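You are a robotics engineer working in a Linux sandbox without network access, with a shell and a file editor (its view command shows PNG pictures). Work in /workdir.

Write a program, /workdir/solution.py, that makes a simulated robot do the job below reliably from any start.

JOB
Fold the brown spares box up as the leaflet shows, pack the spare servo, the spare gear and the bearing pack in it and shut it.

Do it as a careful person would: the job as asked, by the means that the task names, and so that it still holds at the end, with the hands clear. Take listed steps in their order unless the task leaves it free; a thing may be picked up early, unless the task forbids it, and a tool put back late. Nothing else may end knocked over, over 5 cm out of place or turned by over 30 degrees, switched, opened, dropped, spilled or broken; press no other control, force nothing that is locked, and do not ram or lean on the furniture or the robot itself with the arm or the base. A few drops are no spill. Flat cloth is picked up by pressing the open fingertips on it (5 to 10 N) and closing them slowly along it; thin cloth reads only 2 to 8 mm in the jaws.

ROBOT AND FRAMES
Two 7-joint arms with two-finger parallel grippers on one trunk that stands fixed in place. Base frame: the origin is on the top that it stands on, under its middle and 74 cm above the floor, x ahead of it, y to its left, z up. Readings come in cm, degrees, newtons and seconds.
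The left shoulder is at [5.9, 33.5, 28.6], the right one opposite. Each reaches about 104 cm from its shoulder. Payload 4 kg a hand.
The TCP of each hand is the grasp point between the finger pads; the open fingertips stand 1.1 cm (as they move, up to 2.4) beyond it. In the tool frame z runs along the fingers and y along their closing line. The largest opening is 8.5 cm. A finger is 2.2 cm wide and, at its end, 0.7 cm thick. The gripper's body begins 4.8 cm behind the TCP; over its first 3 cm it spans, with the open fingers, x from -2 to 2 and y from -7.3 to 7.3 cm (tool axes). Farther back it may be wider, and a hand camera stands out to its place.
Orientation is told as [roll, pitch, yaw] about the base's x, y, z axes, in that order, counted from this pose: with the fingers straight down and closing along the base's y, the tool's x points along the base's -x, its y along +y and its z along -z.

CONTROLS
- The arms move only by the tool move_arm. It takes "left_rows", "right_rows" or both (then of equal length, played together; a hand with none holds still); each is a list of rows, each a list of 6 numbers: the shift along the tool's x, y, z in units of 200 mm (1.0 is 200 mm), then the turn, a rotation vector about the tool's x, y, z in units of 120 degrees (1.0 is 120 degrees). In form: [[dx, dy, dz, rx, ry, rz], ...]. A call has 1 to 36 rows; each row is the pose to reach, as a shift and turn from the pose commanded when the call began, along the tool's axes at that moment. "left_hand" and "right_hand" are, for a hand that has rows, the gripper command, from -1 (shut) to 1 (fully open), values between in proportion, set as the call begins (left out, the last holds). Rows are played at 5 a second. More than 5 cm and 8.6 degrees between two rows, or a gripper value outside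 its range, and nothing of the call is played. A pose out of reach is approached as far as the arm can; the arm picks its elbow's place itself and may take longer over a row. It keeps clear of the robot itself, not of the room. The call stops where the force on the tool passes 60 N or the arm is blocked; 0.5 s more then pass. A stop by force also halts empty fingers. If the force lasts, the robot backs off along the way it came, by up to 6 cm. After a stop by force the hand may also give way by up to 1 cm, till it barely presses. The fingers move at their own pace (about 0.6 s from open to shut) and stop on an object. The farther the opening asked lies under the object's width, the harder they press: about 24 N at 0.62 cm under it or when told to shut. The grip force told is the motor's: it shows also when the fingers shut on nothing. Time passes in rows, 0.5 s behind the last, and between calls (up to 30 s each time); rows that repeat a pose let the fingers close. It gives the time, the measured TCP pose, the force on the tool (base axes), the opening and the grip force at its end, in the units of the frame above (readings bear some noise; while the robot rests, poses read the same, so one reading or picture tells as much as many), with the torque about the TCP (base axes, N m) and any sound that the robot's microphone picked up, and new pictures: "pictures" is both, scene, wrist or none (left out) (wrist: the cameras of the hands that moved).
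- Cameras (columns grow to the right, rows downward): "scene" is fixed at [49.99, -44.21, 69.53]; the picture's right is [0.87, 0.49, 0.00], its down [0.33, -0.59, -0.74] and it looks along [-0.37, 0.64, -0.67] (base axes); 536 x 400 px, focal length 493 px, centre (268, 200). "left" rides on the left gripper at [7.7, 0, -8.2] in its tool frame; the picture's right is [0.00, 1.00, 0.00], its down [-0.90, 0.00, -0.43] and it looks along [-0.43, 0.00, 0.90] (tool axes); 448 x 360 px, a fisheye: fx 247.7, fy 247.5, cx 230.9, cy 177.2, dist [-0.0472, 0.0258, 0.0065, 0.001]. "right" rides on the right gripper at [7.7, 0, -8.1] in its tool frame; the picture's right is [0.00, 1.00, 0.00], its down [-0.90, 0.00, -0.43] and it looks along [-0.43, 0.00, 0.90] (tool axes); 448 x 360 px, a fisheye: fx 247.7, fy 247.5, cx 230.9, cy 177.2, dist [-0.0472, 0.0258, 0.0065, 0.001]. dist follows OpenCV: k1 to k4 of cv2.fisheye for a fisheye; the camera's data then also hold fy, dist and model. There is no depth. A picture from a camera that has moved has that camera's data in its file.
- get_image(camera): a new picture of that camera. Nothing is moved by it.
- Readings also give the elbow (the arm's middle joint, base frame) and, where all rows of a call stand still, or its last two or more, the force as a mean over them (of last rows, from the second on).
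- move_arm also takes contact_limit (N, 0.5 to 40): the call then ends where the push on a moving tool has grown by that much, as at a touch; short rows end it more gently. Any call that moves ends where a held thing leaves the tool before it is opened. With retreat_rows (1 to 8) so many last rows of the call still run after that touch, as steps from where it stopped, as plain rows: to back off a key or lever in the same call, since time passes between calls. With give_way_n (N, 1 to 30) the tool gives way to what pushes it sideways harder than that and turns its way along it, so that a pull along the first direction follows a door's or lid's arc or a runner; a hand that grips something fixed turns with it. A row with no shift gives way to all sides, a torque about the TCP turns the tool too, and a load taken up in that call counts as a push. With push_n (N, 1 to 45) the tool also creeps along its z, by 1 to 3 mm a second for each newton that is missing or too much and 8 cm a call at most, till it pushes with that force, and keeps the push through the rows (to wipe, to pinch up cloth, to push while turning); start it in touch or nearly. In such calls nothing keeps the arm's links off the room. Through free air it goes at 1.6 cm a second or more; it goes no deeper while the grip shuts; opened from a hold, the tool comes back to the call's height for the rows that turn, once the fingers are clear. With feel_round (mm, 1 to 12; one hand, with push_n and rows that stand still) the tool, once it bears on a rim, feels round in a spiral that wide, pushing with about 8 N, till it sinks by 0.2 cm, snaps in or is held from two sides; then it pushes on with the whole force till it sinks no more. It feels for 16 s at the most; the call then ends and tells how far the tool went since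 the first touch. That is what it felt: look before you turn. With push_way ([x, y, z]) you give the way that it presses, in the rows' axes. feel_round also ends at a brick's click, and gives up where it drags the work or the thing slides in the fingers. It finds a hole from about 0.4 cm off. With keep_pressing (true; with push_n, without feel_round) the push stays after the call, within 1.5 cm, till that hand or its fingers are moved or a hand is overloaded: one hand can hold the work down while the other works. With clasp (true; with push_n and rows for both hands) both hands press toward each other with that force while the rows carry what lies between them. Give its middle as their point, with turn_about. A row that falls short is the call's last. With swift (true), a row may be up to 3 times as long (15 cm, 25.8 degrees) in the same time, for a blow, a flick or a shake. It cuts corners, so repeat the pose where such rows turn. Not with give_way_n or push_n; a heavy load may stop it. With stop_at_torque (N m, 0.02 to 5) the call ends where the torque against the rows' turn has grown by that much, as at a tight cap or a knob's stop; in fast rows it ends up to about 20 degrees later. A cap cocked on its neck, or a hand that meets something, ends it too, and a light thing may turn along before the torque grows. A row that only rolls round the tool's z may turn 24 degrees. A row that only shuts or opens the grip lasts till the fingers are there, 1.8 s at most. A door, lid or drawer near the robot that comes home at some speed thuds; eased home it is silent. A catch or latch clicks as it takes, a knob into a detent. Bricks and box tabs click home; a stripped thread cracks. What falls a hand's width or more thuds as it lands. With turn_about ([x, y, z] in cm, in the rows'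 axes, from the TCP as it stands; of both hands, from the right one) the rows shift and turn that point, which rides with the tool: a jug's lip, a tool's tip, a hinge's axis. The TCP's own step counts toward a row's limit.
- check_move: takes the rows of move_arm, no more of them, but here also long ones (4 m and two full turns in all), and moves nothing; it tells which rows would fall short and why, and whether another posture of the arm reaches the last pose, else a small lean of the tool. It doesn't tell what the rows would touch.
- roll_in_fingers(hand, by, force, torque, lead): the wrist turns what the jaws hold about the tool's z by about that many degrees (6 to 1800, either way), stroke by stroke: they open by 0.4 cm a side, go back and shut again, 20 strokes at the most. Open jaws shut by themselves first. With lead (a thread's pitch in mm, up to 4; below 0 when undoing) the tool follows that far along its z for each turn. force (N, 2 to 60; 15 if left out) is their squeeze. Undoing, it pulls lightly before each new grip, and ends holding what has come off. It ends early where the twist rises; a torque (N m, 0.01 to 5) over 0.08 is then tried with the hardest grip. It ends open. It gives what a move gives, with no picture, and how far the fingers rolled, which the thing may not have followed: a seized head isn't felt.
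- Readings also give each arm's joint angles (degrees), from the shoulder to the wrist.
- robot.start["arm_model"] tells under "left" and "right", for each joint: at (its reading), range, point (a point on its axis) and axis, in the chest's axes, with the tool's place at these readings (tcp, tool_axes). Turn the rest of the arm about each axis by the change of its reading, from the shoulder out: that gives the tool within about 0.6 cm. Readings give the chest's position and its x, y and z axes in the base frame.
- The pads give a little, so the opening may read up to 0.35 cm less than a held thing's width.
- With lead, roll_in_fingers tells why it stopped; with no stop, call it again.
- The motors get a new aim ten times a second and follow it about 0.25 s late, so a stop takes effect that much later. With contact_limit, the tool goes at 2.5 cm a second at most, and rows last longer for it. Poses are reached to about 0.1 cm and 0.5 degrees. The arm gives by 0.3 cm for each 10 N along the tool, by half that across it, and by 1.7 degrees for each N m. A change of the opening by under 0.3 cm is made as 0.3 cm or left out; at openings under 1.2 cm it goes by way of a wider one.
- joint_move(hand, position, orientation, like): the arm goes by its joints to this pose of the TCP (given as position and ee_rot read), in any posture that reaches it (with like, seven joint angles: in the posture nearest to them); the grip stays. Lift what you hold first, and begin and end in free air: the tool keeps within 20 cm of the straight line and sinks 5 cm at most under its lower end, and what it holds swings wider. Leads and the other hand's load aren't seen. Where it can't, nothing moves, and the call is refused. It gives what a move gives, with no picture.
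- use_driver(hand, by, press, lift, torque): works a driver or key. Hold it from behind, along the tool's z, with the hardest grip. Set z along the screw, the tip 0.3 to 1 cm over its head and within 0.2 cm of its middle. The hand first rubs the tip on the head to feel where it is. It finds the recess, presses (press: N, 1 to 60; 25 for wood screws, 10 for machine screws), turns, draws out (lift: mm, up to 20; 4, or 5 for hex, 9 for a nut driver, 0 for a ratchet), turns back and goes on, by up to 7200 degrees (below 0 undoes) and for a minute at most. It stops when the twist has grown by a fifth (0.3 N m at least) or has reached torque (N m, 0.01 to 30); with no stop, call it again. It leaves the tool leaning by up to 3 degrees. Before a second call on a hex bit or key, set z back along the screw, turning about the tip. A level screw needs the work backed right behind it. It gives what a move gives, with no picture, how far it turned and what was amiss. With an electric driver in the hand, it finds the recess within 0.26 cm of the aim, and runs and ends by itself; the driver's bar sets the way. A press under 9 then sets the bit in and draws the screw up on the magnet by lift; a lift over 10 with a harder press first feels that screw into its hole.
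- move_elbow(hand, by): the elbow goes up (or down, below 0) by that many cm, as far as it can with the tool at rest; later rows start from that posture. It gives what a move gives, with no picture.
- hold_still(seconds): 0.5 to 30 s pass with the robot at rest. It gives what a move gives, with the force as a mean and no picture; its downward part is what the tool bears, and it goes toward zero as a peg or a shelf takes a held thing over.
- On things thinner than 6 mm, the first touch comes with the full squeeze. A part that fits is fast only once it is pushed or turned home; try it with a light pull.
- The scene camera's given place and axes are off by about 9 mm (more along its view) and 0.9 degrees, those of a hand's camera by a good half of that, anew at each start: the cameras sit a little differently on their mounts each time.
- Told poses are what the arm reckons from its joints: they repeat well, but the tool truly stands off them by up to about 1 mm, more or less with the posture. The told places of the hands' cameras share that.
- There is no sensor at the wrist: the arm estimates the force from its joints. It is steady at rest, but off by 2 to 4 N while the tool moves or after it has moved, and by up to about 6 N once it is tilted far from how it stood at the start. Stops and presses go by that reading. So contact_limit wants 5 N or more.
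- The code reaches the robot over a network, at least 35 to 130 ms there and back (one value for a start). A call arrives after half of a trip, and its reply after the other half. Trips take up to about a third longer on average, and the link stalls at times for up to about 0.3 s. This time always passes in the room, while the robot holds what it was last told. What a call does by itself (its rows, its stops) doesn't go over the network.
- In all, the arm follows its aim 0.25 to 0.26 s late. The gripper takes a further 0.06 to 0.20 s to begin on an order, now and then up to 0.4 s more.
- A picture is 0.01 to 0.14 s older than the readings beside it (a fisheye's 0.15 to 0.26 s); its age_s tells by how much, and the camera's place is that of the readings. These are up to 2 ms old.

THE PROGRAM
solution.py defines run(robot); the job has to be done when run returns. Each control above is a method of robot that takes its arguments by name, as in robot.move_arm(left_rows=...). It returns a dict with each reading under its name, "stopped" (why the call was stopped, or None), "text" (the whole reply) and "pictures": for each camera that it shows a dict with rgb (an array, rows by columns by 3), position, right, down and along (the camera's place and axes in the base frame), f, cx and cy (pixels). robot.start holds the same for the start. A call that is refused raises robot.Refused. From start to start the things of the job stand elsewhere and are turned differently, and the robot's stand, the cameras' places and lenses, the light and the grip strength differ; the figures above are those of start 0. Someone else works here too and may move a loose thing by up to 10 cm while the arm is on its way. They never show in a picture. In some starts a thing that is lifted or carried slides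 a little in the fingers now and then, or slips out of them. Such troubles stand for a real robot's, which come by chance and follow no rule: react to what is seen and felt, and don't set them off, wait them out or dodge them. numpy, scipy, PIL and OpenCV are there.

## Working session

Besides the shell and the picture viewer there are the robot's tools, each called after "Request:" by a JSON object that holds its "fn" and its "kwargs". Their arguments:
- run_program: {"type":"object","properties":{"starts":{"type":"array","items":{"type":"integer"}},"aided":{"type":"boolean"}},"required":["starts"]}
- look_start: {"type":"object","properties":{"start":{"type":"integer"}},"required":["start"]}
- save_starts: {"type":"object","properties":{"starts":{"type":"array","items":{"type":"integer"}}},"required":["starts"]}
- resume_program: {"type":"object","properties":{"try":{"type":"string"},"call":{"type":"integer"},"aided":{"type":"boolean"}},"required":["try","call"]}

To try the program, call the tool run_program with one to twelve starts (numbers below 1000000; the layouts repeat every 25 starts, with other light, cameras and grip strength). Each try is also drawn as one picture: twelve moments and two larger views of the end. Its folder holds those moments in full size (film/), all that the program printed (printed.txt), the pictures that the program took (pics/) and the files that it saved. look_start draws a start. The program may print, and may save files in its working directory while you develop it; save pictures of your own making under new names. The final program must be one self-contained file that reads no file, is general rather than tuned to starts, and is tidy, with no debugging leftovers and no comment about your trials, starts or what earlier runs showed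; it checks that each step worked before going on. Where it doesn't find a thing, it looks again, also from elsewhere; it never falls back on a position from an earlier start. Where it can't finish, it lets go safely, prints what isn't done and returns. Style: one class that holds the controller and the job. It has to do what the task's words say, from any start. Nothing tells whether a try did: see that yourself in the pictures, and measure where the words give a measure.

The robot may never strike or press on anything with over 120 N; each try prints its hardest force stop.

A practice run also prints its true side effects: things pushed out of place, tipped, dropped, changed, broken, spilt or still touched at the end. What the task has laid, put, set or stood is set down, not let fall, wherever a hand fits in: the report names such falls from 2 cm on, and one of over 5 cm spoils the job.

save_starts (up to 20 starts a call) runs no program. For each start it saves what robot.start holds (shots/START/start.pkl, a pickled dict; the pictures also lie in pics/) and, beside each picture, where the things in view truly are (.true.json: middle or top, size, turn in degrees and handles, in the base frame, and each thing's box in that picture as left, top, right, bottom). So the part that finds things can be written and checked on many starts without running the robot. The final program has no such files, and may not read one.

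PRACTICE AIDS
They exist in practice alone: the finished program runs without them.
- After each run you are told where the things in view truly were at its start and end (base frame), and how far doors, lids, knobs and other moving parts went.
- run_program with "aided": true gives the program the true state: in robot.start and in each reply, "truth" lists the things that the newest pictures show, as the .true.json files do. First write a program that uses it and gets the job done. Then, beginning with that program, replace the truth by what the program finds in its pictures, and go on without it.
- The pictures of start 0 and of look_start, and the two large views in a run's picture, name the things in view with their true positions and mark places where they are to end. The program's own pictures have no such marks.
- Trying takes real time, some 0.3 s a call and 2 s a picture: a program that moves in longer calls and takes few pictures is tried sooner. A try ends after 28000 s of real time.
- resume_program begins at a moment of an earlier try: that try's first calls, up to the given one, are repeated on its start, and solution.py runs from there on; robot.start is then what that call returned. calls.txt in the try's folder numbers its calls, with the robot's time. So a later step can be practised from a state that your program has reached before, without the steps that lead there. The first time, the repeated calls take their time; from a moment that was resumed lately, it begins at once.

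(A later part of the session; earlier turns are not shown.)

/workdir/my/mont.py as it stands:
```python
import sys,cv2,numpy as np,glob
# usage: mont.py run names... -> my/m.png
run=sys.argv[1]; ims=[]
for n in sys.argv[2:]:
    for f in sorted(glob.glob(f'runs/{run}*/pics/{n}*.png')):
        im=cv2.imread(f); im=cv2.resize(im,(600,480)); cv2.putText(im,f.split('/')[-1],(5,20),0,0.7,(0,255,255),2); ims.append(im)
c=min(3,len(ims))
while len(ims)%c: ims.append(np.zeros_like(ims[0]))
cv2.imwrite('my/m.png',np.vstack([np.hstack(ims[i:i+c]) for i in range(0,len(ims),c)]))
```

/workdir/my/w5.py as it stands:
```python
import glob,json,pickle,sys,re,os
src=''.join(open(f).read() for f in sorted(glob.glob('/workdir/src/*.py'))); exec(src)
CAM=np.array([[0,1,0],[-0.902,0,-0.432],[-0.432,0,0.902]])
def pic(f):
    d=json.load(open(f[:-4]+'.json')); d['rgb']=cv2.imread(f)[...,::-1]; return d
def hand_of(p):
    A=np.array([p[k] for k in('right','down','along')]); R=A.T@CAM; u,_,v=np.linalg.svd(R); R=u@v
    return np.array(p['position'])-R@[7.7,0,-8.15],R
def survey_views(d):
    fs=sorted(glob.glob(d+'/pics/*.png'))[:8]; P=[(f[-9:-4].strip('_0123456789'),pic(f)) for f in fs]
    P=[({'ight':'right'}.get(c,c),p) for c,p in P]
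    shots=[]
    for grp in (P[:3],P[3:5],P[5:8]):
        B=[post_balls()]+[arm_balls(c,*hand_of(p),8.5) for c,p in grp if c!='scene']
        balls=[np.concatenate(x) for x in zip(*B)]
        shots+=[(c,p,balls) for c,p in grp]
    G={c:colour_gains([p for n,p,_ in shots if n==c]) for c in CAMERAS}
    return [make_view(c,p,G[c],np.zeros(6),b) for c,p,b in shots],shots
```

```bash
cd /workdir && python my/mont.py 139_start9020 764_ 770_ 777_ 807_ 808_ 813_ 820_ 830_ 846_ && cp my/m.png my/m2.png && python my/mont.py 139_start9020 875_ 899_ 909_ 910_ 915_ 934_ 935_ 957_ 958_ && python - <<'E'
import cv2
for n in ('m','m2'):
    im=cv2.imread(f'my/{n}.png'); cv2.imwrite(f'my/{n}.png',cv2.resize(im,None,fx=0.7,fy=0.7,interpolation=cv2.INTER_AREA))
E
```

```text
(no output)
```

View /workdir/my/m2.png

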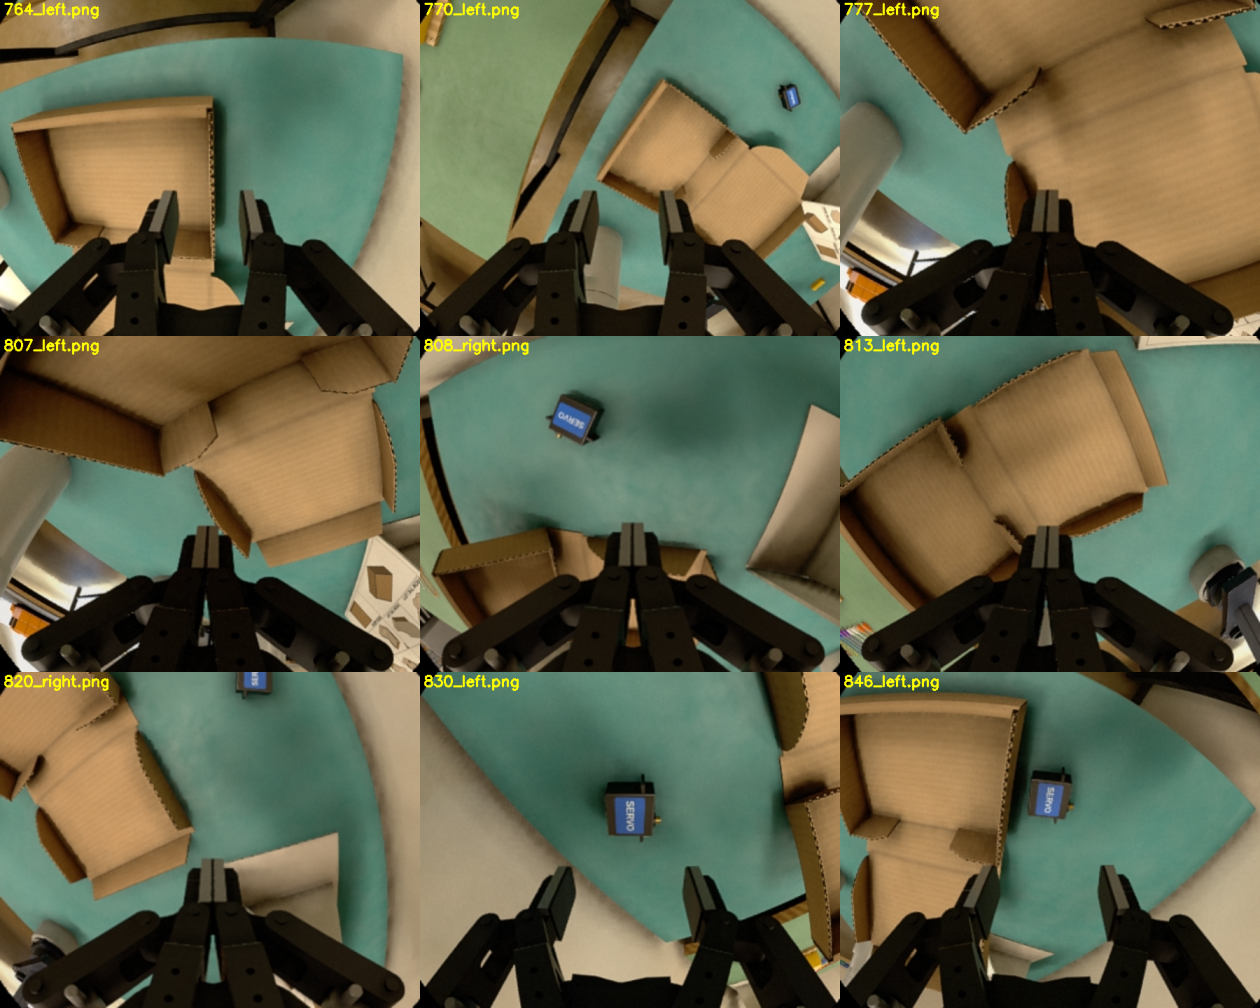

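View /workdir/my/m.png

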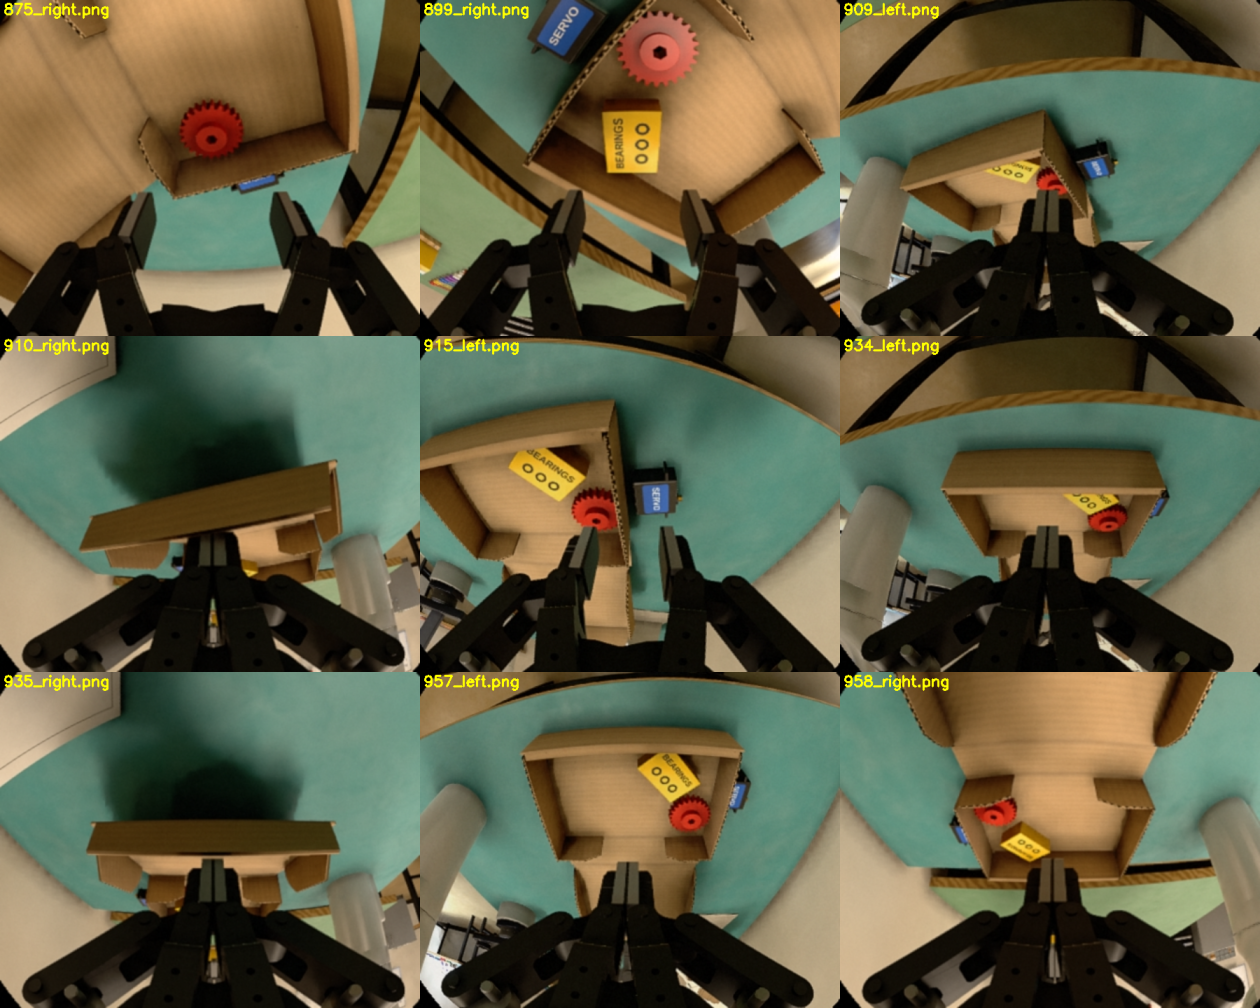

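```bash
cd /workdir && sed -n 1,400p src/b_vision.py
```

```text
# --------------------------------------------------------------------------------------- vision
def chroma(rgb):
    """Brightness, and the shares of red over green and of green over blue."""
    light = rgb.sum(-1) + 20.0
    return light, (rgb[..., 0] - rgb[..., 1]) / light, (rgb[..., 1] - rgb[..., 2]) / light


def colour_gains(pictures):
    """The gains that take a camera's colour cast out, judged by the teal table top."""
    rgb = np.concatenate([picture["rgb"].reshape(-1, 3) for picture in pictures]).astype(float)
    light, warm, yellow = chroma(rgb)
    teal = (warm < -0.07) & (yellow > -0.03) & (yellow < 0.08) & (light > 120)
    if teal.sum() < 2000:
        return np.ones(3)
    gains = TABLE_COLOUR / np.median(rgb[teal], 0)
    return (gains / gains[1]) ** [0.5, 1.0, 1.0]


def make_view(camera, picture, gains, mount, robot_balls):
    """A picture with its camera's data and its pixels sorted by colour, without the robot's own parts."""
    rgb = cv2.GaussianBlur((picture["rgb"] * gains).astype(np.float32), (0, 0), 0.7)
    view = SimpleNamespace(
        camera=camera, mount=mount, redness=rgb[..., 0] - rgb[..., 1], size=np.array(rgb.shape[1::-1]),
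        position=np.array(picture["position"], float), axes=np.array([picture[k] for k in ("right", "down", "along")]),
        focal=np.array([picture["f"], picture.get("fy", picture["f"])]),
        centre=np.array([picture["cx"], picture["cy"]]),
        dist=np.array(picture["dist"]) if picture.get("model") == "fisheye" else None)
    hidden = np.zeros(rgb.shape[:2], np.uint8)
    for centre, radius in zip(*robot_balls):
        sight = centre - view.position
        if sight @ view.axes[2] > 0.3 * np.linalg.norm(sight) and np.linalg.norm(sight) > 1.5 * radius:
            across = unit(np.cross(sight, view.axes[0]))
            rim = centre + 1.1 * radius * spin(unit(sight), np.arange(0.0, 360.0, 30.0)) @ across
            cv2.fillConvexPoly(hidden, np.clip(project(view, rim), -2e3, 2e3).astype(np.int32), 1)
    view.hidden = hidden > 0
    light, warm, yellow = view.chroma = chroma(rgb)
    colours = {"card": (warm > 0.03) & (warm < 0.17) & (yellow > 0.06) & (yellow < 0.19) & (light > 90),
               "paper": (warm > -0.02) & (warm < 0.12) & (yellow > 0.0) & (yellow < 0.18) & (light > 200)}
    view.colours = {name: mask & ~view.hidden for name, mask in colours.items()}
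    view.colours.update({"table": (warm < -0.04) & (yellow > -0.01) & (yellow < 0.07) & (light > 70),
                         "spare servo": (yellow < -0.03) & (warm < 0.01) & (light > 130),
                         "spare gear": (warm > 0.2) & (yellow < 0.12) & (light > 70),
                         "bearing pack": (yellow > 0.21) & (warm > 0.02) & (warm < 0.25) & (light > 110)})
    # Card and robot in deep shade take on the items' hues, but not as vividly.
    view.vivid = {"spare servo": (light > 185) & (warm < -0.012), "spare gear": warm > 0.25,
                  "bearing pack": yellow > 0.245}
    # Glare washes the gear out to pink and the pack to lemon.
    washed = {"spare gear": (light > 300) & (warm > 0.14 + np.maximum(yellow, 0.0)),
              "bearing pack": (light > 480) & (warm > -0.035) & (yellow > 0.12 + np.maximum(warm, 0.0))}
    for name, mask in washed.items():
        view.colours[name] |= mask
        view.vivid[name] |= mask
    view.shade = np.log(light)
    return view


def camera_frame(view):
    """The camera's place and axes, with the error of its mount taken out."""
    turn = Rotation.from_rotvec(view.mount[3:], degrees=True).as_matrix()
    return view.position + view.mount[:3] @ view.axes, turn @ view.axes


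def lens_stretch(dist, angle):
    return 1.0 + angle ** 2 * np.polyval(dist[::-1], angle ** 2)


def project(view, points):
    """The pixels at which points show."""
    position, axes = camera_frame(view)
    local = (points - position) @ axes.T
    if view.dist is None:
        scale = 1.0 / np.maximum(local[..., 2], 1e-3)
    else:
        radius = np.maximum(np.hypot(local[..., 0], local[..., 1]), 1e-9)
        angle = np.minimum(np.arctan2(radius, local[..., 2]), 1.4)
        scale = angle * lens_stretch(view.dist, angle) / radius
    return view.centre + view.focal * local[..., :2] * scale[..., None]


def unproject(view, pixels, height):
    """Where the rays of pixels meet a level plane; far away if they do not."""
    position, axes = camera_frame(view)
    flat = (pixels - view.centre) / view.focal
    depth = np.ones(flat.shape[:-1])
    if view.dist is not None:
        angle = radius = np.maximum(np.linalg.norm(flat, axis=-1), 1e-9)
        for _ in range(5):
            angle = radius / lens_stretch(view.dist, angle)
        depth = radius / np.tan(angle)
    rays = np.concatenate([flat, depth[..., None]], -1) @ axes
    return position + rays * ((height - position[2]) / np.minimum(rays[..., 2], -1e-3))[..., None]


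def sample(image, pixels):
    """An image's values at pixels; zero outside it."""
    pixels = np.clip(pixels, -9.0, 9e3)
    return map_coordinates(image.astype(np.float32), [pixels[..., 1], pixels[..., 0]], order=1)


def inside(polygon, points):
    """How far points lie inside a convex, anticlockwise polygon."""
    along = unit(np.roll(polygon, -1, 0) - polygon)
    offset = points[..., None, :2] - polygon
    return (along[:, 0] * offset[..., 1] - along[:, 1] * offset[..., 0]).min(-1)


def find_table(views):
    """The corners of the table top, anticlockwise."""
    bare = np.zeros(GROUND.shape[:2], np.uint8)
    for view in views:
        seen = cv2.erode(view.colours["table"].astype(np.uint8), np.ones((3, 3), np.uint8))
        near = np.linalg.norm(GROUND - view.position, axis=-1) < 2.5 * view.position[2]
        bare |= (sample(seen, project(view, GROUND)) > 0.9) & near
    bare = cv2.morphologyEx(bare, cv2.MORPH_OPEN, np.ones((5, 5), np.uint8))
    count, labels, stats, _ = cv2.connectedComponentsWithStats(bare)
    large = [n for n in range(1, count) if stats[n, cv2.CC_STAT_AREA] > 200]
    if not large:
        return None
    corners = cv2.boxPoints(cv2.minAreaRect(GROUND[np.isin(labels, large)][:, :2].astype(np.float32))).astype(float)
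    return corners if inside(corners, corners.mean(0)) > 0 else corners[::-1]


def over_table(view, table):
    """The pixels that would show the table if nothing stood on it."""
    return inside(table, unproject(view, np.stack(np.meshgrid(*map(np.arange, view.size)), -1), 0.0)) > 1.0


def search(views, evidence, points, weights, allowed, yaws):
    """Slide a set of weighted points over the table.  Returns poses that the evidence favours, best first."""
    rows, columns = np.nonzero(allowed)
    low, high = np.array([rows.min(), columns.min()]), np.array([rows.max(), columns.max()]) + 1
    reach = int(np.linalg.norm(points[:, :2], axis=1).max()) + 2
    ground = GROUND[0, 0] + np.stack(np.meshgrid(*[np.arange(a - reach, b + reach) for a, b in zip(low, high)], [0.0],
                                                 indexing="ij"), -1)[:, :, 0]
    levels = np.round(points[:, 2])
    maps = {}
    for z in np.unique(levels):
        votes = np.array([sample(image, project(view, ground + z * Z)) for view, image in zip(views, evidence)])
        maps[z] = votes.sum(0) / ((np.abs(votes) > 0.2).sum(0, dtype=np.float32) + 0.5)
    barred = np.where(allowed[low[0]:high[0], low[1]:high[1]], 0.0, -np.inf).astype(np.float32)
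    peaks = []
    for yaw in yaws:
        score = barred.copy()
        for (i, j), z, weight in zip(np.round(points @ spin(Z, yaw).T)[:, :2].astype(int) + reach, levels, weights):
            score += np.float32(weight) * maps[z][i:i + score.shape[0], j:j + score.shape[1]]
        cell = np.unravel_index(np.argmax(score), score.shape)
        peaks.append((score[cell], np.array([*GROUND[tuple(low + cell)][:2], yaw])))
    poses = []
    for _, pose in sorted(peaks, key=lambda peak: -peak[0]):
        if all(abs(wrap(pose[2] - other[2])) > 20 for other in poses):
            poses.append(pose)
    return poses


def find_walls(views, table):
    """The table's sides that run along a white wall: a point and the inward normal of each."""
    walls = []
    for a, b in zip(table, np.roll(table, -1, 0)):
        inward = np.cross(Z, unit(np.append(b - a, 0.0)))
        points = np.linspace([*a, 0.0], [*b, 0.0], 30) - 4.0 * inward + np.array([1.0, 4.0, 7.0])[:, None, None] * Z
        white, seen = 0.0, 1.0
        for view in (view for view in views if view.camera in HANDS):
            pixels = project(view, points)
            white += sample(view.colours["paper"] & ~view.colours["card"], pixels).sum()
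            seen += sample(~view.hidden, pixels).sum()
        if white > 0.45 * seen:
            walls.append((np.append(a, 0.0), inward))
    return walls


def find_leaflet(views, table, walls):
    """The easel's pose, with its back to a wall: its face must show paper, and the table must show round it."""
    face = [(x, EASEL_SLOPE * z - 9.65, z) for x in np.linspace(-20, 20, 9) for z in (1, 4, 10, 18, 25)]
    beside = [(x, EASEL_SLOPE * z - 9.65, z) for x in (-22.5, 22.5) for z in (1, 4, 10, 18)]
    before = [(x, -11.0, 0) for x in np.linspace(-20, 20, 9)]
    evidence = []
    for view in views:
        white = (view.colours["paper"] & ~view.colours["card"]).astype(np.uint8)
        printed = cv2.morphologyEx(white, cv2.MORPH_CLOSE, np.ones((25, 25), np.uint8)) & view.colours["card"]
        evidence.append((white | printed) * (0.5 + 0.5 * over_table(view, table)) - view.colours["table"] * 4.0)
    weights = [1.0] * len(face) + [-0.25] * len(beside + before)
    yaws = [yaw for yaw in range(-180, 180, 2)
            if not walls or any(heading(yaw - 90.0) @ inward > 0.75 for _, inward in walls)]
    return search(views, evidence, np.array(face + beside + before), weights, inside(table, GROUND) > 8, yaws)[0]


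def outline_points(spacing):
    """Points round every panel of the flat blank: name -> (points, outward directions)."""
    found = {}
    for name, (_, _, _, outline) in PANELS.items():
        corners = np.array([[x, y, 0.0] for x, y in outline])
        sense = np.sign(cv2.contourArea(corners[:, :2].astype(np.float32), oriented=True))
        points, outward = [], []
        for a, b in zip(corners, np.roll(corners, -1, 0)):
            length = np.linalg.norm(b - a)
            for t in np.linspace(0.5, length - 0.5, int(length / spacing) + 1) / length if length > 1.5 else ():
                points.append(a + t * (b - a))
                outward.append(sense * np.cross(unit(b - a), Z))
        found[name] = (np.array(points), np.array(outward))
    return found


RIM = outline_points(0.8)
RIM_PANEL = np.concatenate([[n] * len(points) for n, (points, _) in enumerate(RIM.values())])
RIM_POINT, RIM_OUTWARD = (np.concatenate(part) for part in zip(*RIM.values()))


def rim_creases():
    """For each point of the rim, the number of the panel whose crease it lies on, or -1 on a cut edge."""
    found = np.full(len(RIM_POINT), -1)
    for n, (_, crease, outward, outline) in list(enumerate(PANELS.values()))[1:]:
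        along = (RIM_POINT[:, :2] > np.min(outline, 0) - 0.1) & (RIM_POINT[:, :2] < np.max(outline, 0) + 0.1)
        found[along.all(1) & (np.abs((RIM_POINT - [*crease, 0.0]) @ outward) < 0.2)] = n
    return found


RIM_CREASE = rim_creases()


def folded(pose, angles, panels, points):
    """Points of the flat blank, each on the panel of that number, in the base frame."""
    rotations, shifts = (np.array(part) for part in zip(*fold(angles).values()))
    return to_world(pose, np.einsum("nij,...nj->...ni", rotations[panels], points) + shifts[panels])


def box_rim(angles):
    """Points round all the panels, in the box frame."""
    return folded((0, 0, 0), angles, RIM_PANEL[::3], RIM_POINT[::3])


def search_box(views, table, angles, near=None):
    """The box's three likeliest poses, anywhere on the table or within some way of a pose."""
    within, beyond = (folded((0, 0, 0), angles, RIM_PANEL, RIM_POINT + step * RIM_OUTWARD)[::2] for step in (-0.7, 1.5))
    beyond = beyond[(beyond[:, 2] < 1.0) & (cdist(beyond[:, :2], within[:, :2]).min(1) > 2.0)]
    beyond = beyond[(np.abs(beyond[:, 0]) > 10.0) | (np.abs(beyond[:, 1]) > 8.0)]
    evidence = [(view.colours["card"] & over_table(view, table)) - 1.5 * view.colours["table"] for view in views]
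    allowed, yaws = inside(table, GROUND) > 2, np.arange(-180.0, 180.0, 4.0)
    if near is not None:
        allowed &= np.linalg.norm(GROUND[..., :2] - near[:2], axis=-1) < 16
        yaws = near[2] + np.arange(-45.0, 46.0, 3.0)
    weights = [1.0] * len(within) + [-1.0] * len(beyond)
    return search(views, evidence, np.concatenate([within, beyond]), weights, allowed, yaws)[:3]


def silhouette(view, pose, angles):
    """The box's edges that this view shows against the background: panels, flat points, pixels, normals."""
    faces = np.array([0.0, CARD])[:, None, None] * Z
    edge, within, ahead = (project(view, folded(pose, angles, RIM_PANEL, RIM_POINT + step + faces))
                           for step in (0.0, -0.3 * RIM_OUTWARD, 0.1 * np.cross(Z, RIM_OUTWARD)))
    normals = unit((ahead - edge)[0, :, ::-1] * [1, -1])
    normals *= np.sign(((edge - within)[0] * normals).sum(-1))[:, None]
    upper = ((edge[1] - edge[0]) * normals).sum(-1) > 0
    pixels = np.where(upper[:, None], edge[1], edge[0])
    mask = np.zeros(view.size[::-1], np.uint8)
    for n, (_, _, _, outline) in enumerate(PANELS.values()):
        corners = np.array([[x, y, CARD / 2] for x, y in outline])
        loop = np.linspace(corners, np.roll(corners, -1, 0), 6, axis=1).reshape(-1, 3)
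        loop = project(view, folded(pose, angles, np.full(len(loop), n), loop))
        cv2.fillPoly(mask, [np.round(np.clip(loop, -2e3, 2e3) * 8).astype(np.int32)], 1, shift=3)
    covered = sample(mask, pixels + np.array([2.0, 3.5, 5.0])[:, None, None] * normals).max(0) > 0.5
    keep = ~covered & (pixels > 4).all(-1) & (pixels < view.size - 5).all(-1)
    return RIM_PANEL[keep], (RIM_POINT + upper[:, None] * CARD * Z)[keep], pixels[keep], normals[keep]


def match_edges(view, pose, angles, reach):
    """Look along each silhouette normal, within reach cm, for the step from card to table.

    Returns the edges for which one was found, with the pixels found, and how many edges are
    at odds with the picture: they have the table on both sides or nowhere near.
    """
    panels, points, pixels, normals = silhouette(view, pose, angles)
    scale = view.focal[0] / np.linalg.norm(folded(pose, angles, panels, points) - view.position, axis=-1)
    span = np.maximum(reach * scale, 2.0)
    steps = np.arange(-np.ceil(span.max(initial=2.0)) - 4, np.ceil(span.max(initial=2.0)) + 4.1, 0.5)
    line = pixels[:, None] + steps[:, None] * normals[:, None]
    redness = sample(view.redness, line)
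    card, table = (sample(view.colours[name], line) for name in ("card", "table"))
    slope = np.roll(redness, 2, 1) - np.roll(redness, -2, 1)
    valid = (np.roll(card, 6, 1) > 0.5) & (np.roll(table, -6, 1) > 0.5) & (np.abs(steps) <= span[:, None])
    valid &= (slope >= np.roll(slope, 1, 1)) & (slope >= np.roll(slope, -1, 1)) & (slope > 6)
    at = np.argmin(np.where(valid, np.abs(steps), 1e3), axis=1)
    found, rows = valid.any(1), np.arange(len(at))
    before, peak, after = (slope[rows, (at + k) % len(steps)] for k in (-1, 0, 1))
    offset = steps[at] + 0.25 * (before - after) / np.minimum(before - 2 * peak + after, -1e-6)
    middle = len(steps) // 2
    missing = ~found & (table[:, middle - 8:middle - 3].min(1) > 0.5)
    return (panels[found], points[found], (pixels + offset[:, None] * normals)[found], normals[found]), panels[missing]


def aim_mount(view, pose):
    """A first guess at a far camera's mount: add the turn that brings the flat blank's outline onto its picture."""
    _, _, pixels, normals = silhouette(view, pose, {})
    turns = np.stack(np.meshgrid(*[np.arange(-3.0, 3.05, 0.1)] * 2), -1).reshape(-1, 2)
    pixels = pixels + (np.radians(turns[:, ::-1]) * [1, -1] * view.focal)[:, None]
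    table = view.colours["table"]
    score = sum((sample(table, pixels + step * normals) - sample(table, pixels - step * normals)).sum(-1)
                for step in (1.5, 3.0))
    view.mount = view.mount + [0.0, 0.0, 0.0, *turns[np.argmax(score - 2.0 * dot(turns, turns))], 0.0]


def fit_box(views, pose, angles, free, reaches=(1.5, 0.8, 0.4, 0.3), known=None):
    """Fit the box's pose and its free creases (name -> how far each may be off) to the views' edges.

    Given the errors of the cameras' mounts as far as they are known, these are fitted too, and left in the views.
    """
    mounts = {view.camera: view.mount for view in views} if known else {}
    cameras = list(mounts)
    start = np.concatenate([pose, [angles.get(name, 0.0) for name in free], *(known[camera] for camera in cameras)])
    leeway = np.concatenate([[5.0, 5.0, 15.0], list(free.values()), *(MOUNT_ERROR[camera] for camera in cameras)])

    def unpack(values):
        for view in views if known else ():
            view.mount = values[3 + len(free):].reshape(-1, 6)[cameras.index(view.camera)]
        return values[:3], {**angles, **dict(zip(free, values[3:]))}

    def errors(values):
        state = unpack(values)
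        edges = [((project(view, folded(*state, panels, points)) - pixels) * normals).sum(-1)
                 for view, ((panels, points, pixels, normals), _) in zip(views, matches)]
        return np.concatenate([*edges, 2.0 * (values - start) / leeway])

    values = np.concatenate([start[:3 + len(free)], *mounts.values()])
    for reach in reaches:
        matches = [match_edges(view, *unpack(values), reach) for view in views]
        result = least_squares(errors, values, loss="soft_l1", f_scale=max(0.7, 3.0 * reach), x_scale=leeway,
                               max_nfev=8)
        values = result.x
    pose, angles = unpack(values)
    doubt = 2.0 * np.sqrt(np.diag(np.linalg.inv(result.jac.T @ result.jac)))
    found = np.bincount(np.concatenate([edges[0] for edges, _ in matches]), minlength=len(PANELS))
    missing = np.bincount(np.concatenate([panels for _, panels in matches]), minlength=len(PANELS))
    return SimpleNamespace(pose=pose, angles=angles, found=dict(zip(PANELS, found)), missing=dict(zip(PANELS, missing)),
                           doubt=dict(zip(["x", "y", "yaw", *free], doubt)), error=np.median(np.abs(result.fun)))


def merit(fit):
    return sum(fit.found.values()) - 2 * sum(fit.missing.values())


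def is_sound(fit):
    """Whether a fit rests on enough edges, with few against it."""
    found, missing = sum(fit.found.values()), sum(fit.missing.values())
    return found > 60 and missing < 0.15 * found and max(fit.doubt["x"], fit.doubt["y"]) < 0.3


def locate_box(views, table, angles, near):
    """Search for the box within some way of a pose, and fit the likeliest of its poses."""
    fits = (fit_box(views, pose, angles, {}, reaches=(1.5, 0.8)) for pose in search_box(views, table, angles, near))
    return fit_box(views, max(fits, key=merit).pose, angles, {})


def in_sight(view, pose, angles, points):
    """Whether no panel stands between the camera and each point."""
    eye, local = to_local(pose, view.position), to_local(pose, points)
    clear = np.ones(len(points), bool)
    for name, (rot, shift) in fold(angles).items():
        a, b = ((place - shift) @ rot - CARD / 2 * Z for place in (local, eye))
        hit = (a + (b - a) * (a[:, 2] / (a[:, 2] - b[2]))[:, None])[:, :2]
        within = (hit > np.min(PANELS[name][3], 0)) & (hit < np.max(PANELS[name][3], 0))
        clear &= ~(within.all(1) & (a[:, 2] * np.sign(b[2]) < -0.1))
    return clear


def likeness(views, pose, angles):
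    """How well a state of the box fits: its cut edges and folds show as lines, and its panels not as table."""
    marked = np.array([angles.get(name, 0.0) > 30 for name in PANELS] + [True])[RIM_CREASE]
    edge, ahead, within, above = (folded(pose, angles, RIM_PANEL, RIM_POINT + CARD / 2 * Z + step)
                                  for step in (0.0, 0.1 * np.cross(Z, RIM_OUTWARD), -0.6 * RIM_OUTWARD, Z))
    score = 0.0
    for view in views:
        pixels = project(view, edge)
        normals = unit((project(view, ahead) - pixels)[:, ::-1] * [1, -1])
        span = 0.5 + CARD * view.focal[0] / np.linalg.norm(edge - view.position, axis=-1)
        line = pixels + np.linspace(-1, 1, 9)[:, None, None] * span[:, None] * normals
        seen = marked & (sample(~view.hidden, line).min(0) > 0.9) & in_sight(view, pose, angles, edge)
        contrast = np.minimum(np.ptp(sample(view.shade, line), axis=0) / 0.2, 1.0)
        # The edge of a panel that is seen edge-on shares its line with the crease.
        facing = np.where(RIM_CREASE < 0, np.abs(dot(above - edge, unit(edge - view.position))), 1.0)
        bare = sample(view.colours["table"], project(view, within))
        score += 2.0 * (seen * np.minimum(contrast - 0.6, 1.5 * facing) - bare).sum()
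    return score


def fit_blank(views, pose, mounts):
    """Fit the flat blank from a rough pose, and with it the cameras' mounts from what is known of them."""
    for view in views:
        view.mount = mounts[view.camera]
    pose = fit_box(views, pose, {}, {}, reaches=(1.5, 0.8)).pose
    for view in views:
        if view.camera == "scene":
            aim_mount(view, pose)
    fit = fit_box(views, pose, {}, {}, known=mounts)
    fit.mounts, fit.likeness = {view.camera: view.mount for view in views}, likeness(views, fit.pose, {})
    return fit


def read_creases(views, pose, guess, names):
    """Turn the named creases one by one to where they fit best; unseen ones stay as guessed."""
```

```bash
cd /workdir && cat my/s20.py; echo ------; cat my/jv.py; echo -----; cat my/dev.py
```

```text
exec(open('/workdir/my/w5.py').read())
np.set_printoptions(suppress=True, precision=1, linewidth=200)
TR={}
for s in range(25):
    for f in glob.glob(f'shots/{s}/pics/*.true.json'):
        for t in json.load(open(f))['things']:
            if t['name']=='brown spares box': TR[s]=np.array([*t['centre'][:2],t['yaw']])
def desc(fit,tr): return f"{fit.pose} err {np.abs(wrap(fit.pose-tr))@[1,1,.2]:.1f} found {sum(fit.found.values())} miss {sum(fit.missing.values())} e {fit.error:.2f}"
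if __name__=='__main__':
    d='runs/135_start7004'; views,shots=survey_views(d); table=find_table(views); tr=TR[4]
    for p in search_box(views,table,{})[:5]:
        fit=fit_box(views,p,{}, {},reaches=(1.5,0.8)); print(p,desc(fit,tr))
        for v in views:
            if v.camera=='scene': aim_mount(v,fit.pose)
        f2=fit_box(views,fit.pose,{}, {},known={c:np.zeros(6) for c in CAMERAS}); print('    cal',desc(f2,tr),is_sound(f2),round(likeness(views,f2.pose,{})),{v.camera:v.mount for v in views})
        for v in views: v.mount=np.zeros(6)
    ims=[]
    fit=locate_box(views,table,{})
    for v,(c,p,b) in zip(views,shots):
        im=p['rgb'][...,::-1].copy()
        for pose,col in ((fit.pose,(0,0,255)),(tr,(0,255,0))):
            for q in project(v,folded(pose,{},RIM_PANEL,RIM_POINT)).astype(int): 
                if abs(q).max()<1000: cv2.circle(im,tuple(map(int,q)),0,col,-1)
        ims.append(cv2.resize(im,(448,360)))
    cv2.imwrite('my/m.png',np.vstack([np.hstack(ims[:4]),np.hstack(ims[4:])]))
------
def run(robot): dev_run(robot, BoxPacker.do_steps if STATE else BoxPacker.do_job, STATE)
-----


# ---- dev only
import pickle, time, base64, zlib, traceback
np.set_printoptions(suppress=True, linewidth=200, precision=1)
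USE_TRUTH = False
REC = []; LOG = []; _print = print
def print(*a): LOG.append(' '.join(map(str, a)))
def gapinfo(o):
    B = []
    for h in HANDS:
        R = Rotation.from_euler('xyz', o[h + '_ee_rot'], degrees=True).as_matrix() @ TOOL_DOWN; p = np.array(o[h + '_position'])
        B.append((arm_balls(h, p, R, o[h + '_opening'], np.array(o[h + '_elbow'])), arm_balls(h, p, R, o[h + '_opening'])))
    g = cdist(B[0][0][0], B[1][0][0]) - B[0][0][1][:, None] - B[1][0][1]; i, j = np.unravel_index(np.argmin(g), g.shape)
    return f'gap {g.min():.1f} balls {i} {j} model {ball_gap(B[0][1], B[1][1]):.1f} j3 {o["left_joint angles"][2]} {o["right_joint angles"][2]}'
class Spy:
    def __init__(s, robot):
        s._r = robot; s.start = robot.start; s.Refused = robot.Refused; s.n = 0; s.T = {}; s.fresh = set(); s.note(robot.start)
    def note(s, o):
        for t in o.get('truth', []): s.T[t['name']] = t; s.fresh.add(t['name'])
    def __getattr__(s, k):
        f = getattr(s._r, k)
        def g(**a):
            s.n += 1; o = f(**a); s.note(o); t = o.get('text', '')
            for l in t.split('\n'):
                if 'heard' in l: print('   ', s.n, l[:100])
                if 'out of reach' in l and k != 'move_elbow': print('   ', s.n, 'SHORT', l[:200])
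            st = o.get('stopped')
            if 'other arm' in t and k != 'check_move': print('    NOTE', gapinfo(o))
            if st and 'as was asked' not in st: print('   ', s.n, 'STOP', st[:150])
            return o
        return g
    def box(s):
        t = s.T.get('brown spares box')
        if t is None: return None, {}
        return np.array([*t['centre'][:2], t['yaw']]), {n[17:]: t['now'] for n, t in s.T.items() if 'now' in t and n in s.fresh and n.startswith('brown')}
def short(n): return ''.join(x[0] for x in n.split()) if ' ' in n else n
def wrapm(name, fn):
    old = getattr(BoxPacker, name); setattr(BoxPacker, name, lambda s, *a, **k: fn(old, s, *a, **k))
def _shoot(old, s, *a, **k):
    if not getattr(s, 'closing', 0): s.robot.fresh = set()
    out = old(s, *a, **k); s.shots = out
    if len(out) == 3: s.first = out
    return out
wrapm('shoot', _shoot)
def _look(old, s, step=None, likely=True, shots=None):
    prior = (s.pose.copy(), dict(s.angles)); names = ENOUGH.get(step, ()); n0 = s.robot.n
    if shots: s.first = shots; print('  NOTE close', [c for c, _, _ in shots])
    try: stayed = old(s, step, likely, shots)
    finally:
        p, A = s.robot.box()
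        REC.append(dict(shots=[(c, {**q, 'rgb': cv2.imencode('.jpg', q['rgb'], [1, 97])[1]}, b) for c, q, b in s.first], prior=prior, step=step, truth=(p, A), gains=s.gains, mounts=dict(s.mounts), table=s.table,
                        items={n: s.robot.T.get(n) for n in ITEMS}, n=s.robot.n, close=bool(shots)))
    if not likely: print('  NOTE unlikely')
    if s.has_moved(prior[0], s.pose): print('  NOTE box moved', s.robot.n, prior[0], s.pose)
    if s.robot.n > n0 + 4: print('  NOTE look took', s.robot.n - n0, 'calls')
    if p is not None:
        d = wrap(s.pose - p)
        if step or np.abs(d) @ [1, 1, .2] > 0.5:
            print('  look', s.robot.n, p, 'err', d.round(2).tolist(), s.robot.T['brown spares box']['tilt'] or '', {short(k): (round(float(s.angles.get(k, 0))), round(v)) for k, v in A.items() if k in names or abs(v - s.angles.get(k, 0)) > 9})
    elif step: print('  look', s.robot.n, s.pose, {short(k): round(float(s.angles.get(k, 0))) for k in names})
    return stayed
wrapm('look', _look)
def _cal(old, s, views, poses):
    ok = old(s, views, poses); p, _ = s.robot.box()
    if not ok or p is not None and np.abs(wrap(s.pose - p)) @ [1, 1, .2] > 0.6: print('  calibrate', ok, s.pose, p)
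    return ok
wrapm('calibrate', _cal)
def _plan(old, s):
    t = time.time(); old(s); o = ''; last = None
    for p in s.plan:
        if last is None or (p.pose != last).any(): o += f' | {p.pose.round()}'
        last = p.pose; o += f" {short(p.name)}:{p.cost:.0f}"
    print('plan', s.pose.round(), f'{time.time() - t:.0f}s', o)
wrapm('make_plan', _plan)
def _tow(old, s, goal):
    a = s.pose; old(s, goal); print('  tow', s.robot.n, a.round(), '->', s.pose, 'goal', goal.pose.round())
wrapm('tow', _tow)
def _carry(old, s, name, *a):
    p = s.items[name]; r = old(s, name, *a); t = s.robot.T.get(name)
    print('  carry', s.robot.n, name, p.round(), '->', s.items[name], r, t and (t['centre'], t['tilt'])); return r
wrapm('carry', _carry)
KEYS = ('gains', 'mounts', 'table', 'pose', 'angles', 'items', 'packed', 'done', 'plan')
STATES = {}
def keep(s):
    STATES[s.robot.n + getattr(s, 'n0', 0)] = pickle.dumps(({k: getattr(s, k) for k in KEYS}, ROOM, s.position, s.turn))
def _fold(old, s, attempt):
    keep(s); print(f'== {s.robot.n + getattr(s, "n0", 0)} {s.plan[0].name} t={s.reading["t"]:.0f}'); r = old(s, attempt)
    if not r[1]: print('  FAILED', r[0])
    return r
def _engage(old, s):
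    hand, i, k = old(s); st = s.steps[s.plan[0].name]; f = lambda v: ' '.join(f'{x:.1f}' for x in v)
    print('  by', hand, 'x', f(st.work.turns[i, 0][:, 0]), 'z', f(st.work.turns[i, 0][:, 2]), 'hold', f(st.hold.places[k, -1]), 'z', f(st.hold.turns[k, 0][:, 2])); return hand, i, k
wrapm('engage', _engage)
wrapm('fold_next', _fold)
def _pack(old, s, name):
    keep(s); print(f'== {s.robot.n + getattr(s, "n0", 0)} pack {name}'); return old(s, name)
wrapm('pack', _pack)
def _over(old, s, hand, seconds):
    old(s, hand, seconds)
    if VERBOSE: print('  top', hand, s.force(hand))
wrapm('overbend', _over)
VERBOSE = False
ROOM = None; _rd = room_distances
def room_distances(*a):
    global ROOM
    ROOM = a; return _rd(*a)
def dev_run(robot, body, state=None):
    global ROOM
    b = BoxPacker(Spy(robot)); t0 = time.time()
    if state:
        b.n0, blob = state; d, ROOM, b.position, b.turn = pickle.loads(zlib.decompress(base64.b64decode(blob))); b.__dict__.update(d); b.room = _rd(*ROOM)
    try: body(b); print('FINISHED'); _print('FINISHED')
    except Exception as e:
        print('UNFINISHED', repr(e), b.robot.n, [f'{f.name}:{f.lineno}' for f in traceback.extract_tb(e.__traceback__) if f.name[0] not in '<_'][2:]); _print(LOG[-1][:300])
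    finally:
        print(f't={b.reading["t"]:.0f} calls={b.robot.n} real={time.time() - t0:.0f}')
        open('log.txt', 'w').write('\n'.join(LOG) + '\n'); pickle.dump(REC, open('rec.pkl', 'wb')); pickle.dump(STATES, open('states.pkl', 'wb'))
def rd(s, h, tag='', cams=()):
    u = spin(Z, s.pose[2]); p, R = s.measured(h); s.robot.fresh = set()
    for c in cams: s.robot.get_image(camera=c)
    q, A = s.robot.box(); o = ''
    if cams:
        o = f"box {to_local(s.pose, [*q[:2], 0])[:2].round(1).tolist()} " + str({short(k): round(v) for k, v in A.items() if abs(v - s.seen.get(k, -9)) > 1.5 and (k in s.seen or abs(v) > 2)}).replace("'", '')
        s.seen.update({k: v for k, v in A.items() if abs(v - s.seen.get(k, -9)) > 1.5})
    print(tag, 'tip', to_local(s.pose, p + TIP * R[:, 2]).round(2).tolist(), 'lag', ((s.position[h] - p) @ u).round(2).tolist(), 'F', s.force(h) @ u, o)
BoxPacker.seen = {}
def _feel(old, s, hand, place, outward, force):
    r = old(s, hand, place, outward, force); p = s.measured(hand)[0]
    e = float((p - place) @ outward + EDGE_GAP)
    print('  edge', r, round(e, 2), 'lag', round(float((p - s.position[hand]) @ outward), 2), 'z', round(float((p - place)[2]), 2), 'F', round(float(s.force(hand) @ outward), 1), round(float(s.force(hand)[2]), 1), 'NOTE' if abs(e) > 0.7 or not r else ''); return r
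wrapm('feel_edge', _feel)
def _hold(old, s, hand, place, way, force):
    r = old(s, hand, place, way, force); u = spin(Z, s.pose[2]); o = ''
    if HOLDLOG:
        s.robot.get_image(camera='scene'); q, _ = s.robot.box()
        if q is not None: o = f'box {to_local(s.pose, [*q[:2], 0])[:2].round(2).tolist()} {wrap(q[2] - s.pose[2]):.1f}'
    print('  hold', 'NOTE none' if r is None else (r @ u)[:2].round(2).tolist(), s.force(hand) @ u, o); return r
wrapm('take_hold', _hold)
HOLDLOG = False
def _nudge(old, s, name):
    p = s.items[name]; r = old(s, name); t = s.robot.T.get(name)
    print('  NOTE nudge', s.robot.n, name, p.round(), '->', s.items[name], r, t and (t['centre'], t['tilt'])); return r
wrapm('nudge', _nudge)
def _seek(old, s, name):
    print('  NOTE seek', s.robot.n, name); old(s, name)
wrapm('seek_item', _seek)
def _roll(old, s, hand, places):
    s.peak = 0; r = old(s, hand, places); print('  roll', r, 'peak', round(s.peak), 'NOTE' if s.peak > 25 or not r else ''); return r
wrapm('roll_over', _roll)
def _play(old, s, hand, *a, **k):
    r = old(s, hand, *a, **k); s.peak = max(getattr(s, 'peak', 0), s.force(hand)[2]); return r
wrapm('play', _play)
def _settle(old, s, hand, position, turn):
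    e = s.posture_error(hand); t = s.reading['t']; q = s.reading[hand + '_joint angles']; r = old(s, hand, position, turn)
    if e > 110 and s.room is not None: print('  NOTE unwind', s.robot.n, hand, q, r)
    elif s.room is not None: print('  posture', s.robot.n, hand, round(e), 'bend', q[5], r or 'NOTE refused', f"{s.reading['t'] - t:.1f}s", round(s.posture_error(hand)))
    return r
wrapm('take_posture', _settle)
def _hover(old, s, name, *a):
    p = s.items[name]; r = old(s, name, *a)
    if not r: print('  NOTE hover', s.robot.n, name, p, s.items[name])
    return r
wrapm('hover', _hover)
def _close(old, s, name):
    s.closing = 1; r = old(s, name); s.closing = 0; return r
wrapm('close_shots', _close)
def _up(old, s):
    n = s.robot.n; old(s); print('  stand up', n, s.robot.n, 'peak', round(s.peak_any))
wrapm('stand_up', lambda old, s: (setattr(s, 'peak_any', 0), _up(old, s)))
def _play2(old, s, hand, *a, **k):
    r = old(s, hand, *a, **k); s.peak_any = max(getattr(s, 'peak_any', 0), np.linalg.norm(s.force(hand))); return r
wrapm('play', _play2)
```

```bash
cd /workdir && sed -n 399,502p src/b_vision.py; echo -------; cat my/w5.py; echo ------; ls my/*.py | tr '\n' ' '; ls runs/*/rec.pkl | wc -l; ls runs/*/rec.pkl | sed 's/_start.*//' | sort | uniq -c | tail -25 | tr '\n' ' '
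```

```text
def read_creases(views, pose, guess, names):
    """Turn the named creases one by one to where they fit best; unseen ones stay as guessed."""
    angles = dict(guess)
    for name in names + names[:-1]:
        trials = np.arange(-44.0 if "ear" in name else -6.0, 125.0, 2.0)
        scores = np.array([likeness(views, pose, {**angles, name: a}) for a in trials])
        scores -= 0.25 * np.minimum(np.abs(trials - guess.get(name, 0.0)), 30.0)
        angles[name] = float(trials[np.argmax(np.convolve(scores - scores.min(), [1, 2, 3, 2, 1], "same"))])
    return angles


def read_box(views, guesses, names, near, table=None):
    """The box's likeliest state, from guesses at its creases; with the table given, its pose is searched for."""
    fits = []
    for guess in guesses:
        pose = near if table is None else locate_box(views, table, guess, near).pose
        # The crease under a half-raised lid gives a little whenever the box is handled.
        soft = [name for name in ("floor", "back wall") if 0.0 < guess.get(name, 0.0) < 70.0]
        for _ in range(4):
            fit = fit_box(views, pose, guess, dict.fromkeys(soft, 3.0))
            if np.abs(fit.pose - pose) @ [1.0, 1.0, 0.2] < 0.6:
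                break
            pose, guess = fit.pose, fit.angles
        if names:
            angles = read_creases(views, fit.pose, fit.angles, names)
            fit = fit_box(views, fit.pose, angles, dict.fromkeys(soft + names, 3.0))
        fits.append(fit)
    return max(fits, key=lambda fit: likeness(views, fit.pose, fit.angles) + 8.0 * (fit is fits[0]))


def item_corners(name, plain):
    """The corners of the coloured part of an item, or of all of a servo that is plain, without its label."""
    length, width, heights = ITEMS[name].patch
    if name == "spare gear":
        ring = heading(np.arange(0.0, 360.0, 15.0))[:, :2] * length / 2
    elif plain:
        ring, heights = _mirrored(SERVO_OUTLINE), [0.0, ITEM_HEIGHT]
    else:
        ring = _mirrored([(length / 2, -width / 2), (length / 2, width / 2)])
    return np.array([[x, y, z] for z in heights for x, y in ring])


def patches(view, name, plain):
    """The outlines of the patches that have an item's colour; those of a plain servo are dark and not teal."""
    light, warm, _ = view.chroma
    masks = [view.colours[name]]
    if plain:
        masks = [(light < level * np.where(warm > -0.04, 1.0, 0.6)) & ~view.hidden for level in DARK_LEVELS]
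    for mask in masks:
        closed = cv2.morphologyEx(mask.astype(np.uint8), cv2.MORPH_CLOSE, np.ones((3, 3), np.uint8))
        yield from (contour for contour in cv2.findContours(closed, cv2.RETR_LIST, cv2.CHAIN_APPROX_NONE)[0]
                    if len(contour) > 5 and cv2.contourArea(contour, oriented=True) <= 0)


def stands_out(view, name, plain, contour):
    """Whether a patch is more than shaded card or a shadow: vivid or, for a plain servo, grey or black."""
    blob = cv2.drawContours(np.zeros(view.hidden.shape, np.uint8), [contour], 0, 1, -1)
    if not plain:
        return view.vivid[name][(blob > 0) & view.colours[name]].mean() >= 0.35
    light, warm, yellow = view.chroma
    near, far = (cv2.dilate(blob, np.ones((size, size), np.uint8)) for size in (3, 9))
    inner, ring = blob > 0, (far > near) & ~view.hidden
    hollow = cv2.contourArea(contour) < 0.75 * cv2.contourArea(cv2.convexHull(contour))
    if hollow or not ring.any() or (view.colours["table"] | view.colours["card"])[ring].mean() < 0.4:
        return False
    contrast = np.percentile(light[ring], 30) / np.percentile(light[inner], 70)
    grey = -0.07 < np.median(warm[inner]) < 0.15 and np.median(yellow[inner]) < 0.12
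    on_table = view.colours["table"][ring].mean() > 0.8 and np.median(warm[inner]) > -0.03
    return contrast > 1.15 or on_table if grey else contrast > 1.6 and np.median(light[inner]) < 100


def sightings(views, name, table, loosely=False, plain=False):
    """The poses in which the views show an item, each with how good it is in cm.

    Taken loosely, the item may lie any way up or partly under the robot.  A plain servo shows no label.
    """
    directions, corners = heading(np.arange(0.0, 360.0, 15.0))[:, :2], item_corners(name, plain)
    footprint, height = np.ptp(corners[:, :2], axis=0).prod(), corners[:, 2].max()
    for view in views:
        shrouded = cv2.dilate(view.hidden.astype(np.uint8), np.ones((5, 5), np.uint8))
        for contour in patches(view, name, plain):
            pixels = contour[:, 0].astype(float)
            top = unproject(view, pixels, height)
            distance = np.linalg.norm(top.mean(0) - view.position)
            area = cv2.contourArea(cv2.convexHull(top[:, :2].astype(np.float32))) / footprint
            cut = pixels.min() < 1 or (pixels > view.size - 2).any()
            covered = sample(shrouded, pixels).mean() > 0.2 + 0.25 * loosely
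            astray = distance > 2.6 * (view.position[2] - 1.0) or inside(table, top.mean(0)) < -1.0 * loosely
            if cut or covered or astray or not 0.4 < area < 3.0 or not stands_out(view, name, plain, contour):
                continue
            extent = (pixels @ directions.T).max(0)
            bounded = sample(shrouded, pixels[(pixels @ directions.T).argmax(0)]) < 0.5
            scale = view.focal[0] / distance

            def errors(values):
                beyond = (project(view, to_world(values[:3], corners)) @ directions.T).max(0) + values[3] - extent
                return np.append(np.where(bounded | (beyond < 0), 1.0, 0.1) * beyond, values[3])

            result = min((least_squares(errors, [*top.mean(0)[:2], yaw, 0.0], x_scale=[1, 1, 20, 1], max_nfev=15)
                          for yaw in range(0, 360 if plain else 180, 60)), key=lambda r: r.cost)
            misfit = np.sqrt(np.mean(result.fun ** 2))
            doubt = (misfit + (1.5 if view.camera == "scene" else 0.8)) / scale / max(bounded.mean(), 0.1)
            if doubt < 0.8 if loosely else misfit < 0.7 + 0.12 * scale:
                yield result.x[:3], doubt
-------
import glob,json,pickle,sys,re,os
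src=''.join(open(f).read() for f in sorted(glob.glob('/workdir/src/*.py'))); exec(src)
CAM=np.array([[0,1,0],[-0.902,0,-0.432],[-0.432,0,0.902]])
def pic(f):
    d=json.load(open(f[:-4]+'.json')); d['rgb']=cv2.imread(f)[...,::-1]; return d
def hand_of(p):
    A=np.array([p[k] for k in('right','down','along')]); R=A.T@CAM; u,_,v=np.linalg.svd(R); R=u@v
    return np.array(p['position'])-R@[7.7,0,-8.15],R
def survey_views(d):
    fs=sorted(glob.glob(d+'/pics/*.png'))[:8]; P=[(f[-9:-4].strip('_0123456789'),pic(f)) for f in fs]
    P=[({'ight':'right'}.get(c,c),p) for c,p in P]
    shots=[]
    for grp in (P[:3],P[3:5],P[5:8]):
        B=[post_balls()]+[arm_balls(c,*hand_of(p),8.5) for c,p in grp if c!='scene']
        balls=[np.concatenate(x) for x in zip(*B)]
        shots+=[(c,p,balls) for c,p in grp]
    G={c:colour_gains([p for n,p,_ in shots if n==c]) for c in CAMERAS}
    return [make_view(c,p,G[c],np.zeros(6),b) for c,p,b in shots],shots
------
my/dbg_item.py my/dev.py my/e1.py my/e10.py my/e11.py my/e12.py my/e13.py my/e14.py my/e15.py my/e16.py my/e17.py my/e18.py my/e19.py my/e2.py my/e20.py my/e21.py my/e22.py my/e23.py my/e24.py my/e25.py my/e26.py my/e27.py my/e28.py my/e29.py my/e3.py my/e30.py my/e31.py my/e32.py my/e33.py my/e34.py my/e35.py my/e36.py my/e37.py my/e38.py my/e4.py my/e5.py my/e6.py my/e7.py my/e8.py my/e9.py my/ed.py my/ev_plain.py my/fin.py my/g1.py my/jc.py my/jt.py my/jv.py my/lay.py my/lib0.py my/mock.py my/mont.py my/off.py my/p1.py my/p2.py my/p3.py my/s10.py my/s20.py my/s21.py my/s22.py my/s23.py my/s24.py my/s25.py my/solution_110.py my/solution_119.py my/solution_138.py my/t1.py my/t2.py my/t3.py my/t4.py my/t5.py my/t6.py my/t7.py my/t8.py my/t9.py my/t_lid.py my/t_steps.py my/t_wing.py my/tile.py my/v1.py my/v10.py my/v11.py my/v12.py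 my/v13.py my/v14.py my/v15.py my/v16.py my/v17.py my/v18.py my/v19.py my/v2.py my/v20.py my/v21.py my/v22.py my/v23.py my/v3.py my/v5.py my/v6.py my/v7.py my/v8.py my/v9.py my/w1.py my/w2.py my/w3.py my/w3s.py my/w4.py my/w5.py my/w6.py my/w7.py my/w8.py my/x1.py my/x2.py my/x3.py my/x4.py my/x5.py my/x6.py my/x7.py my/x8.py my/x9.py my/y1.py my/y2.py my/y3.py my/y4.py my/z1.py my/z2.py my/z3.py my/z4.py my/z5.py my/z6.py my/z7.py my/z8.py my/z9.py 168
      1 runs/109       1 runs/111       1 runs/112       1 runs/113       1 runs/114      12 runs/115      11 runs/116       1 runs/118       1 runs/120       1 runs/121       1 runs/122       1 runs/123       1 runs/124       1 runs/125      12 runs/126       1 runs/127       1 runs/128       1 runs/129       1 runs/130       1 runs/131      12 runs/132       1 runs/133       1 runs/134       2 runs/136       1 runs/137 
```

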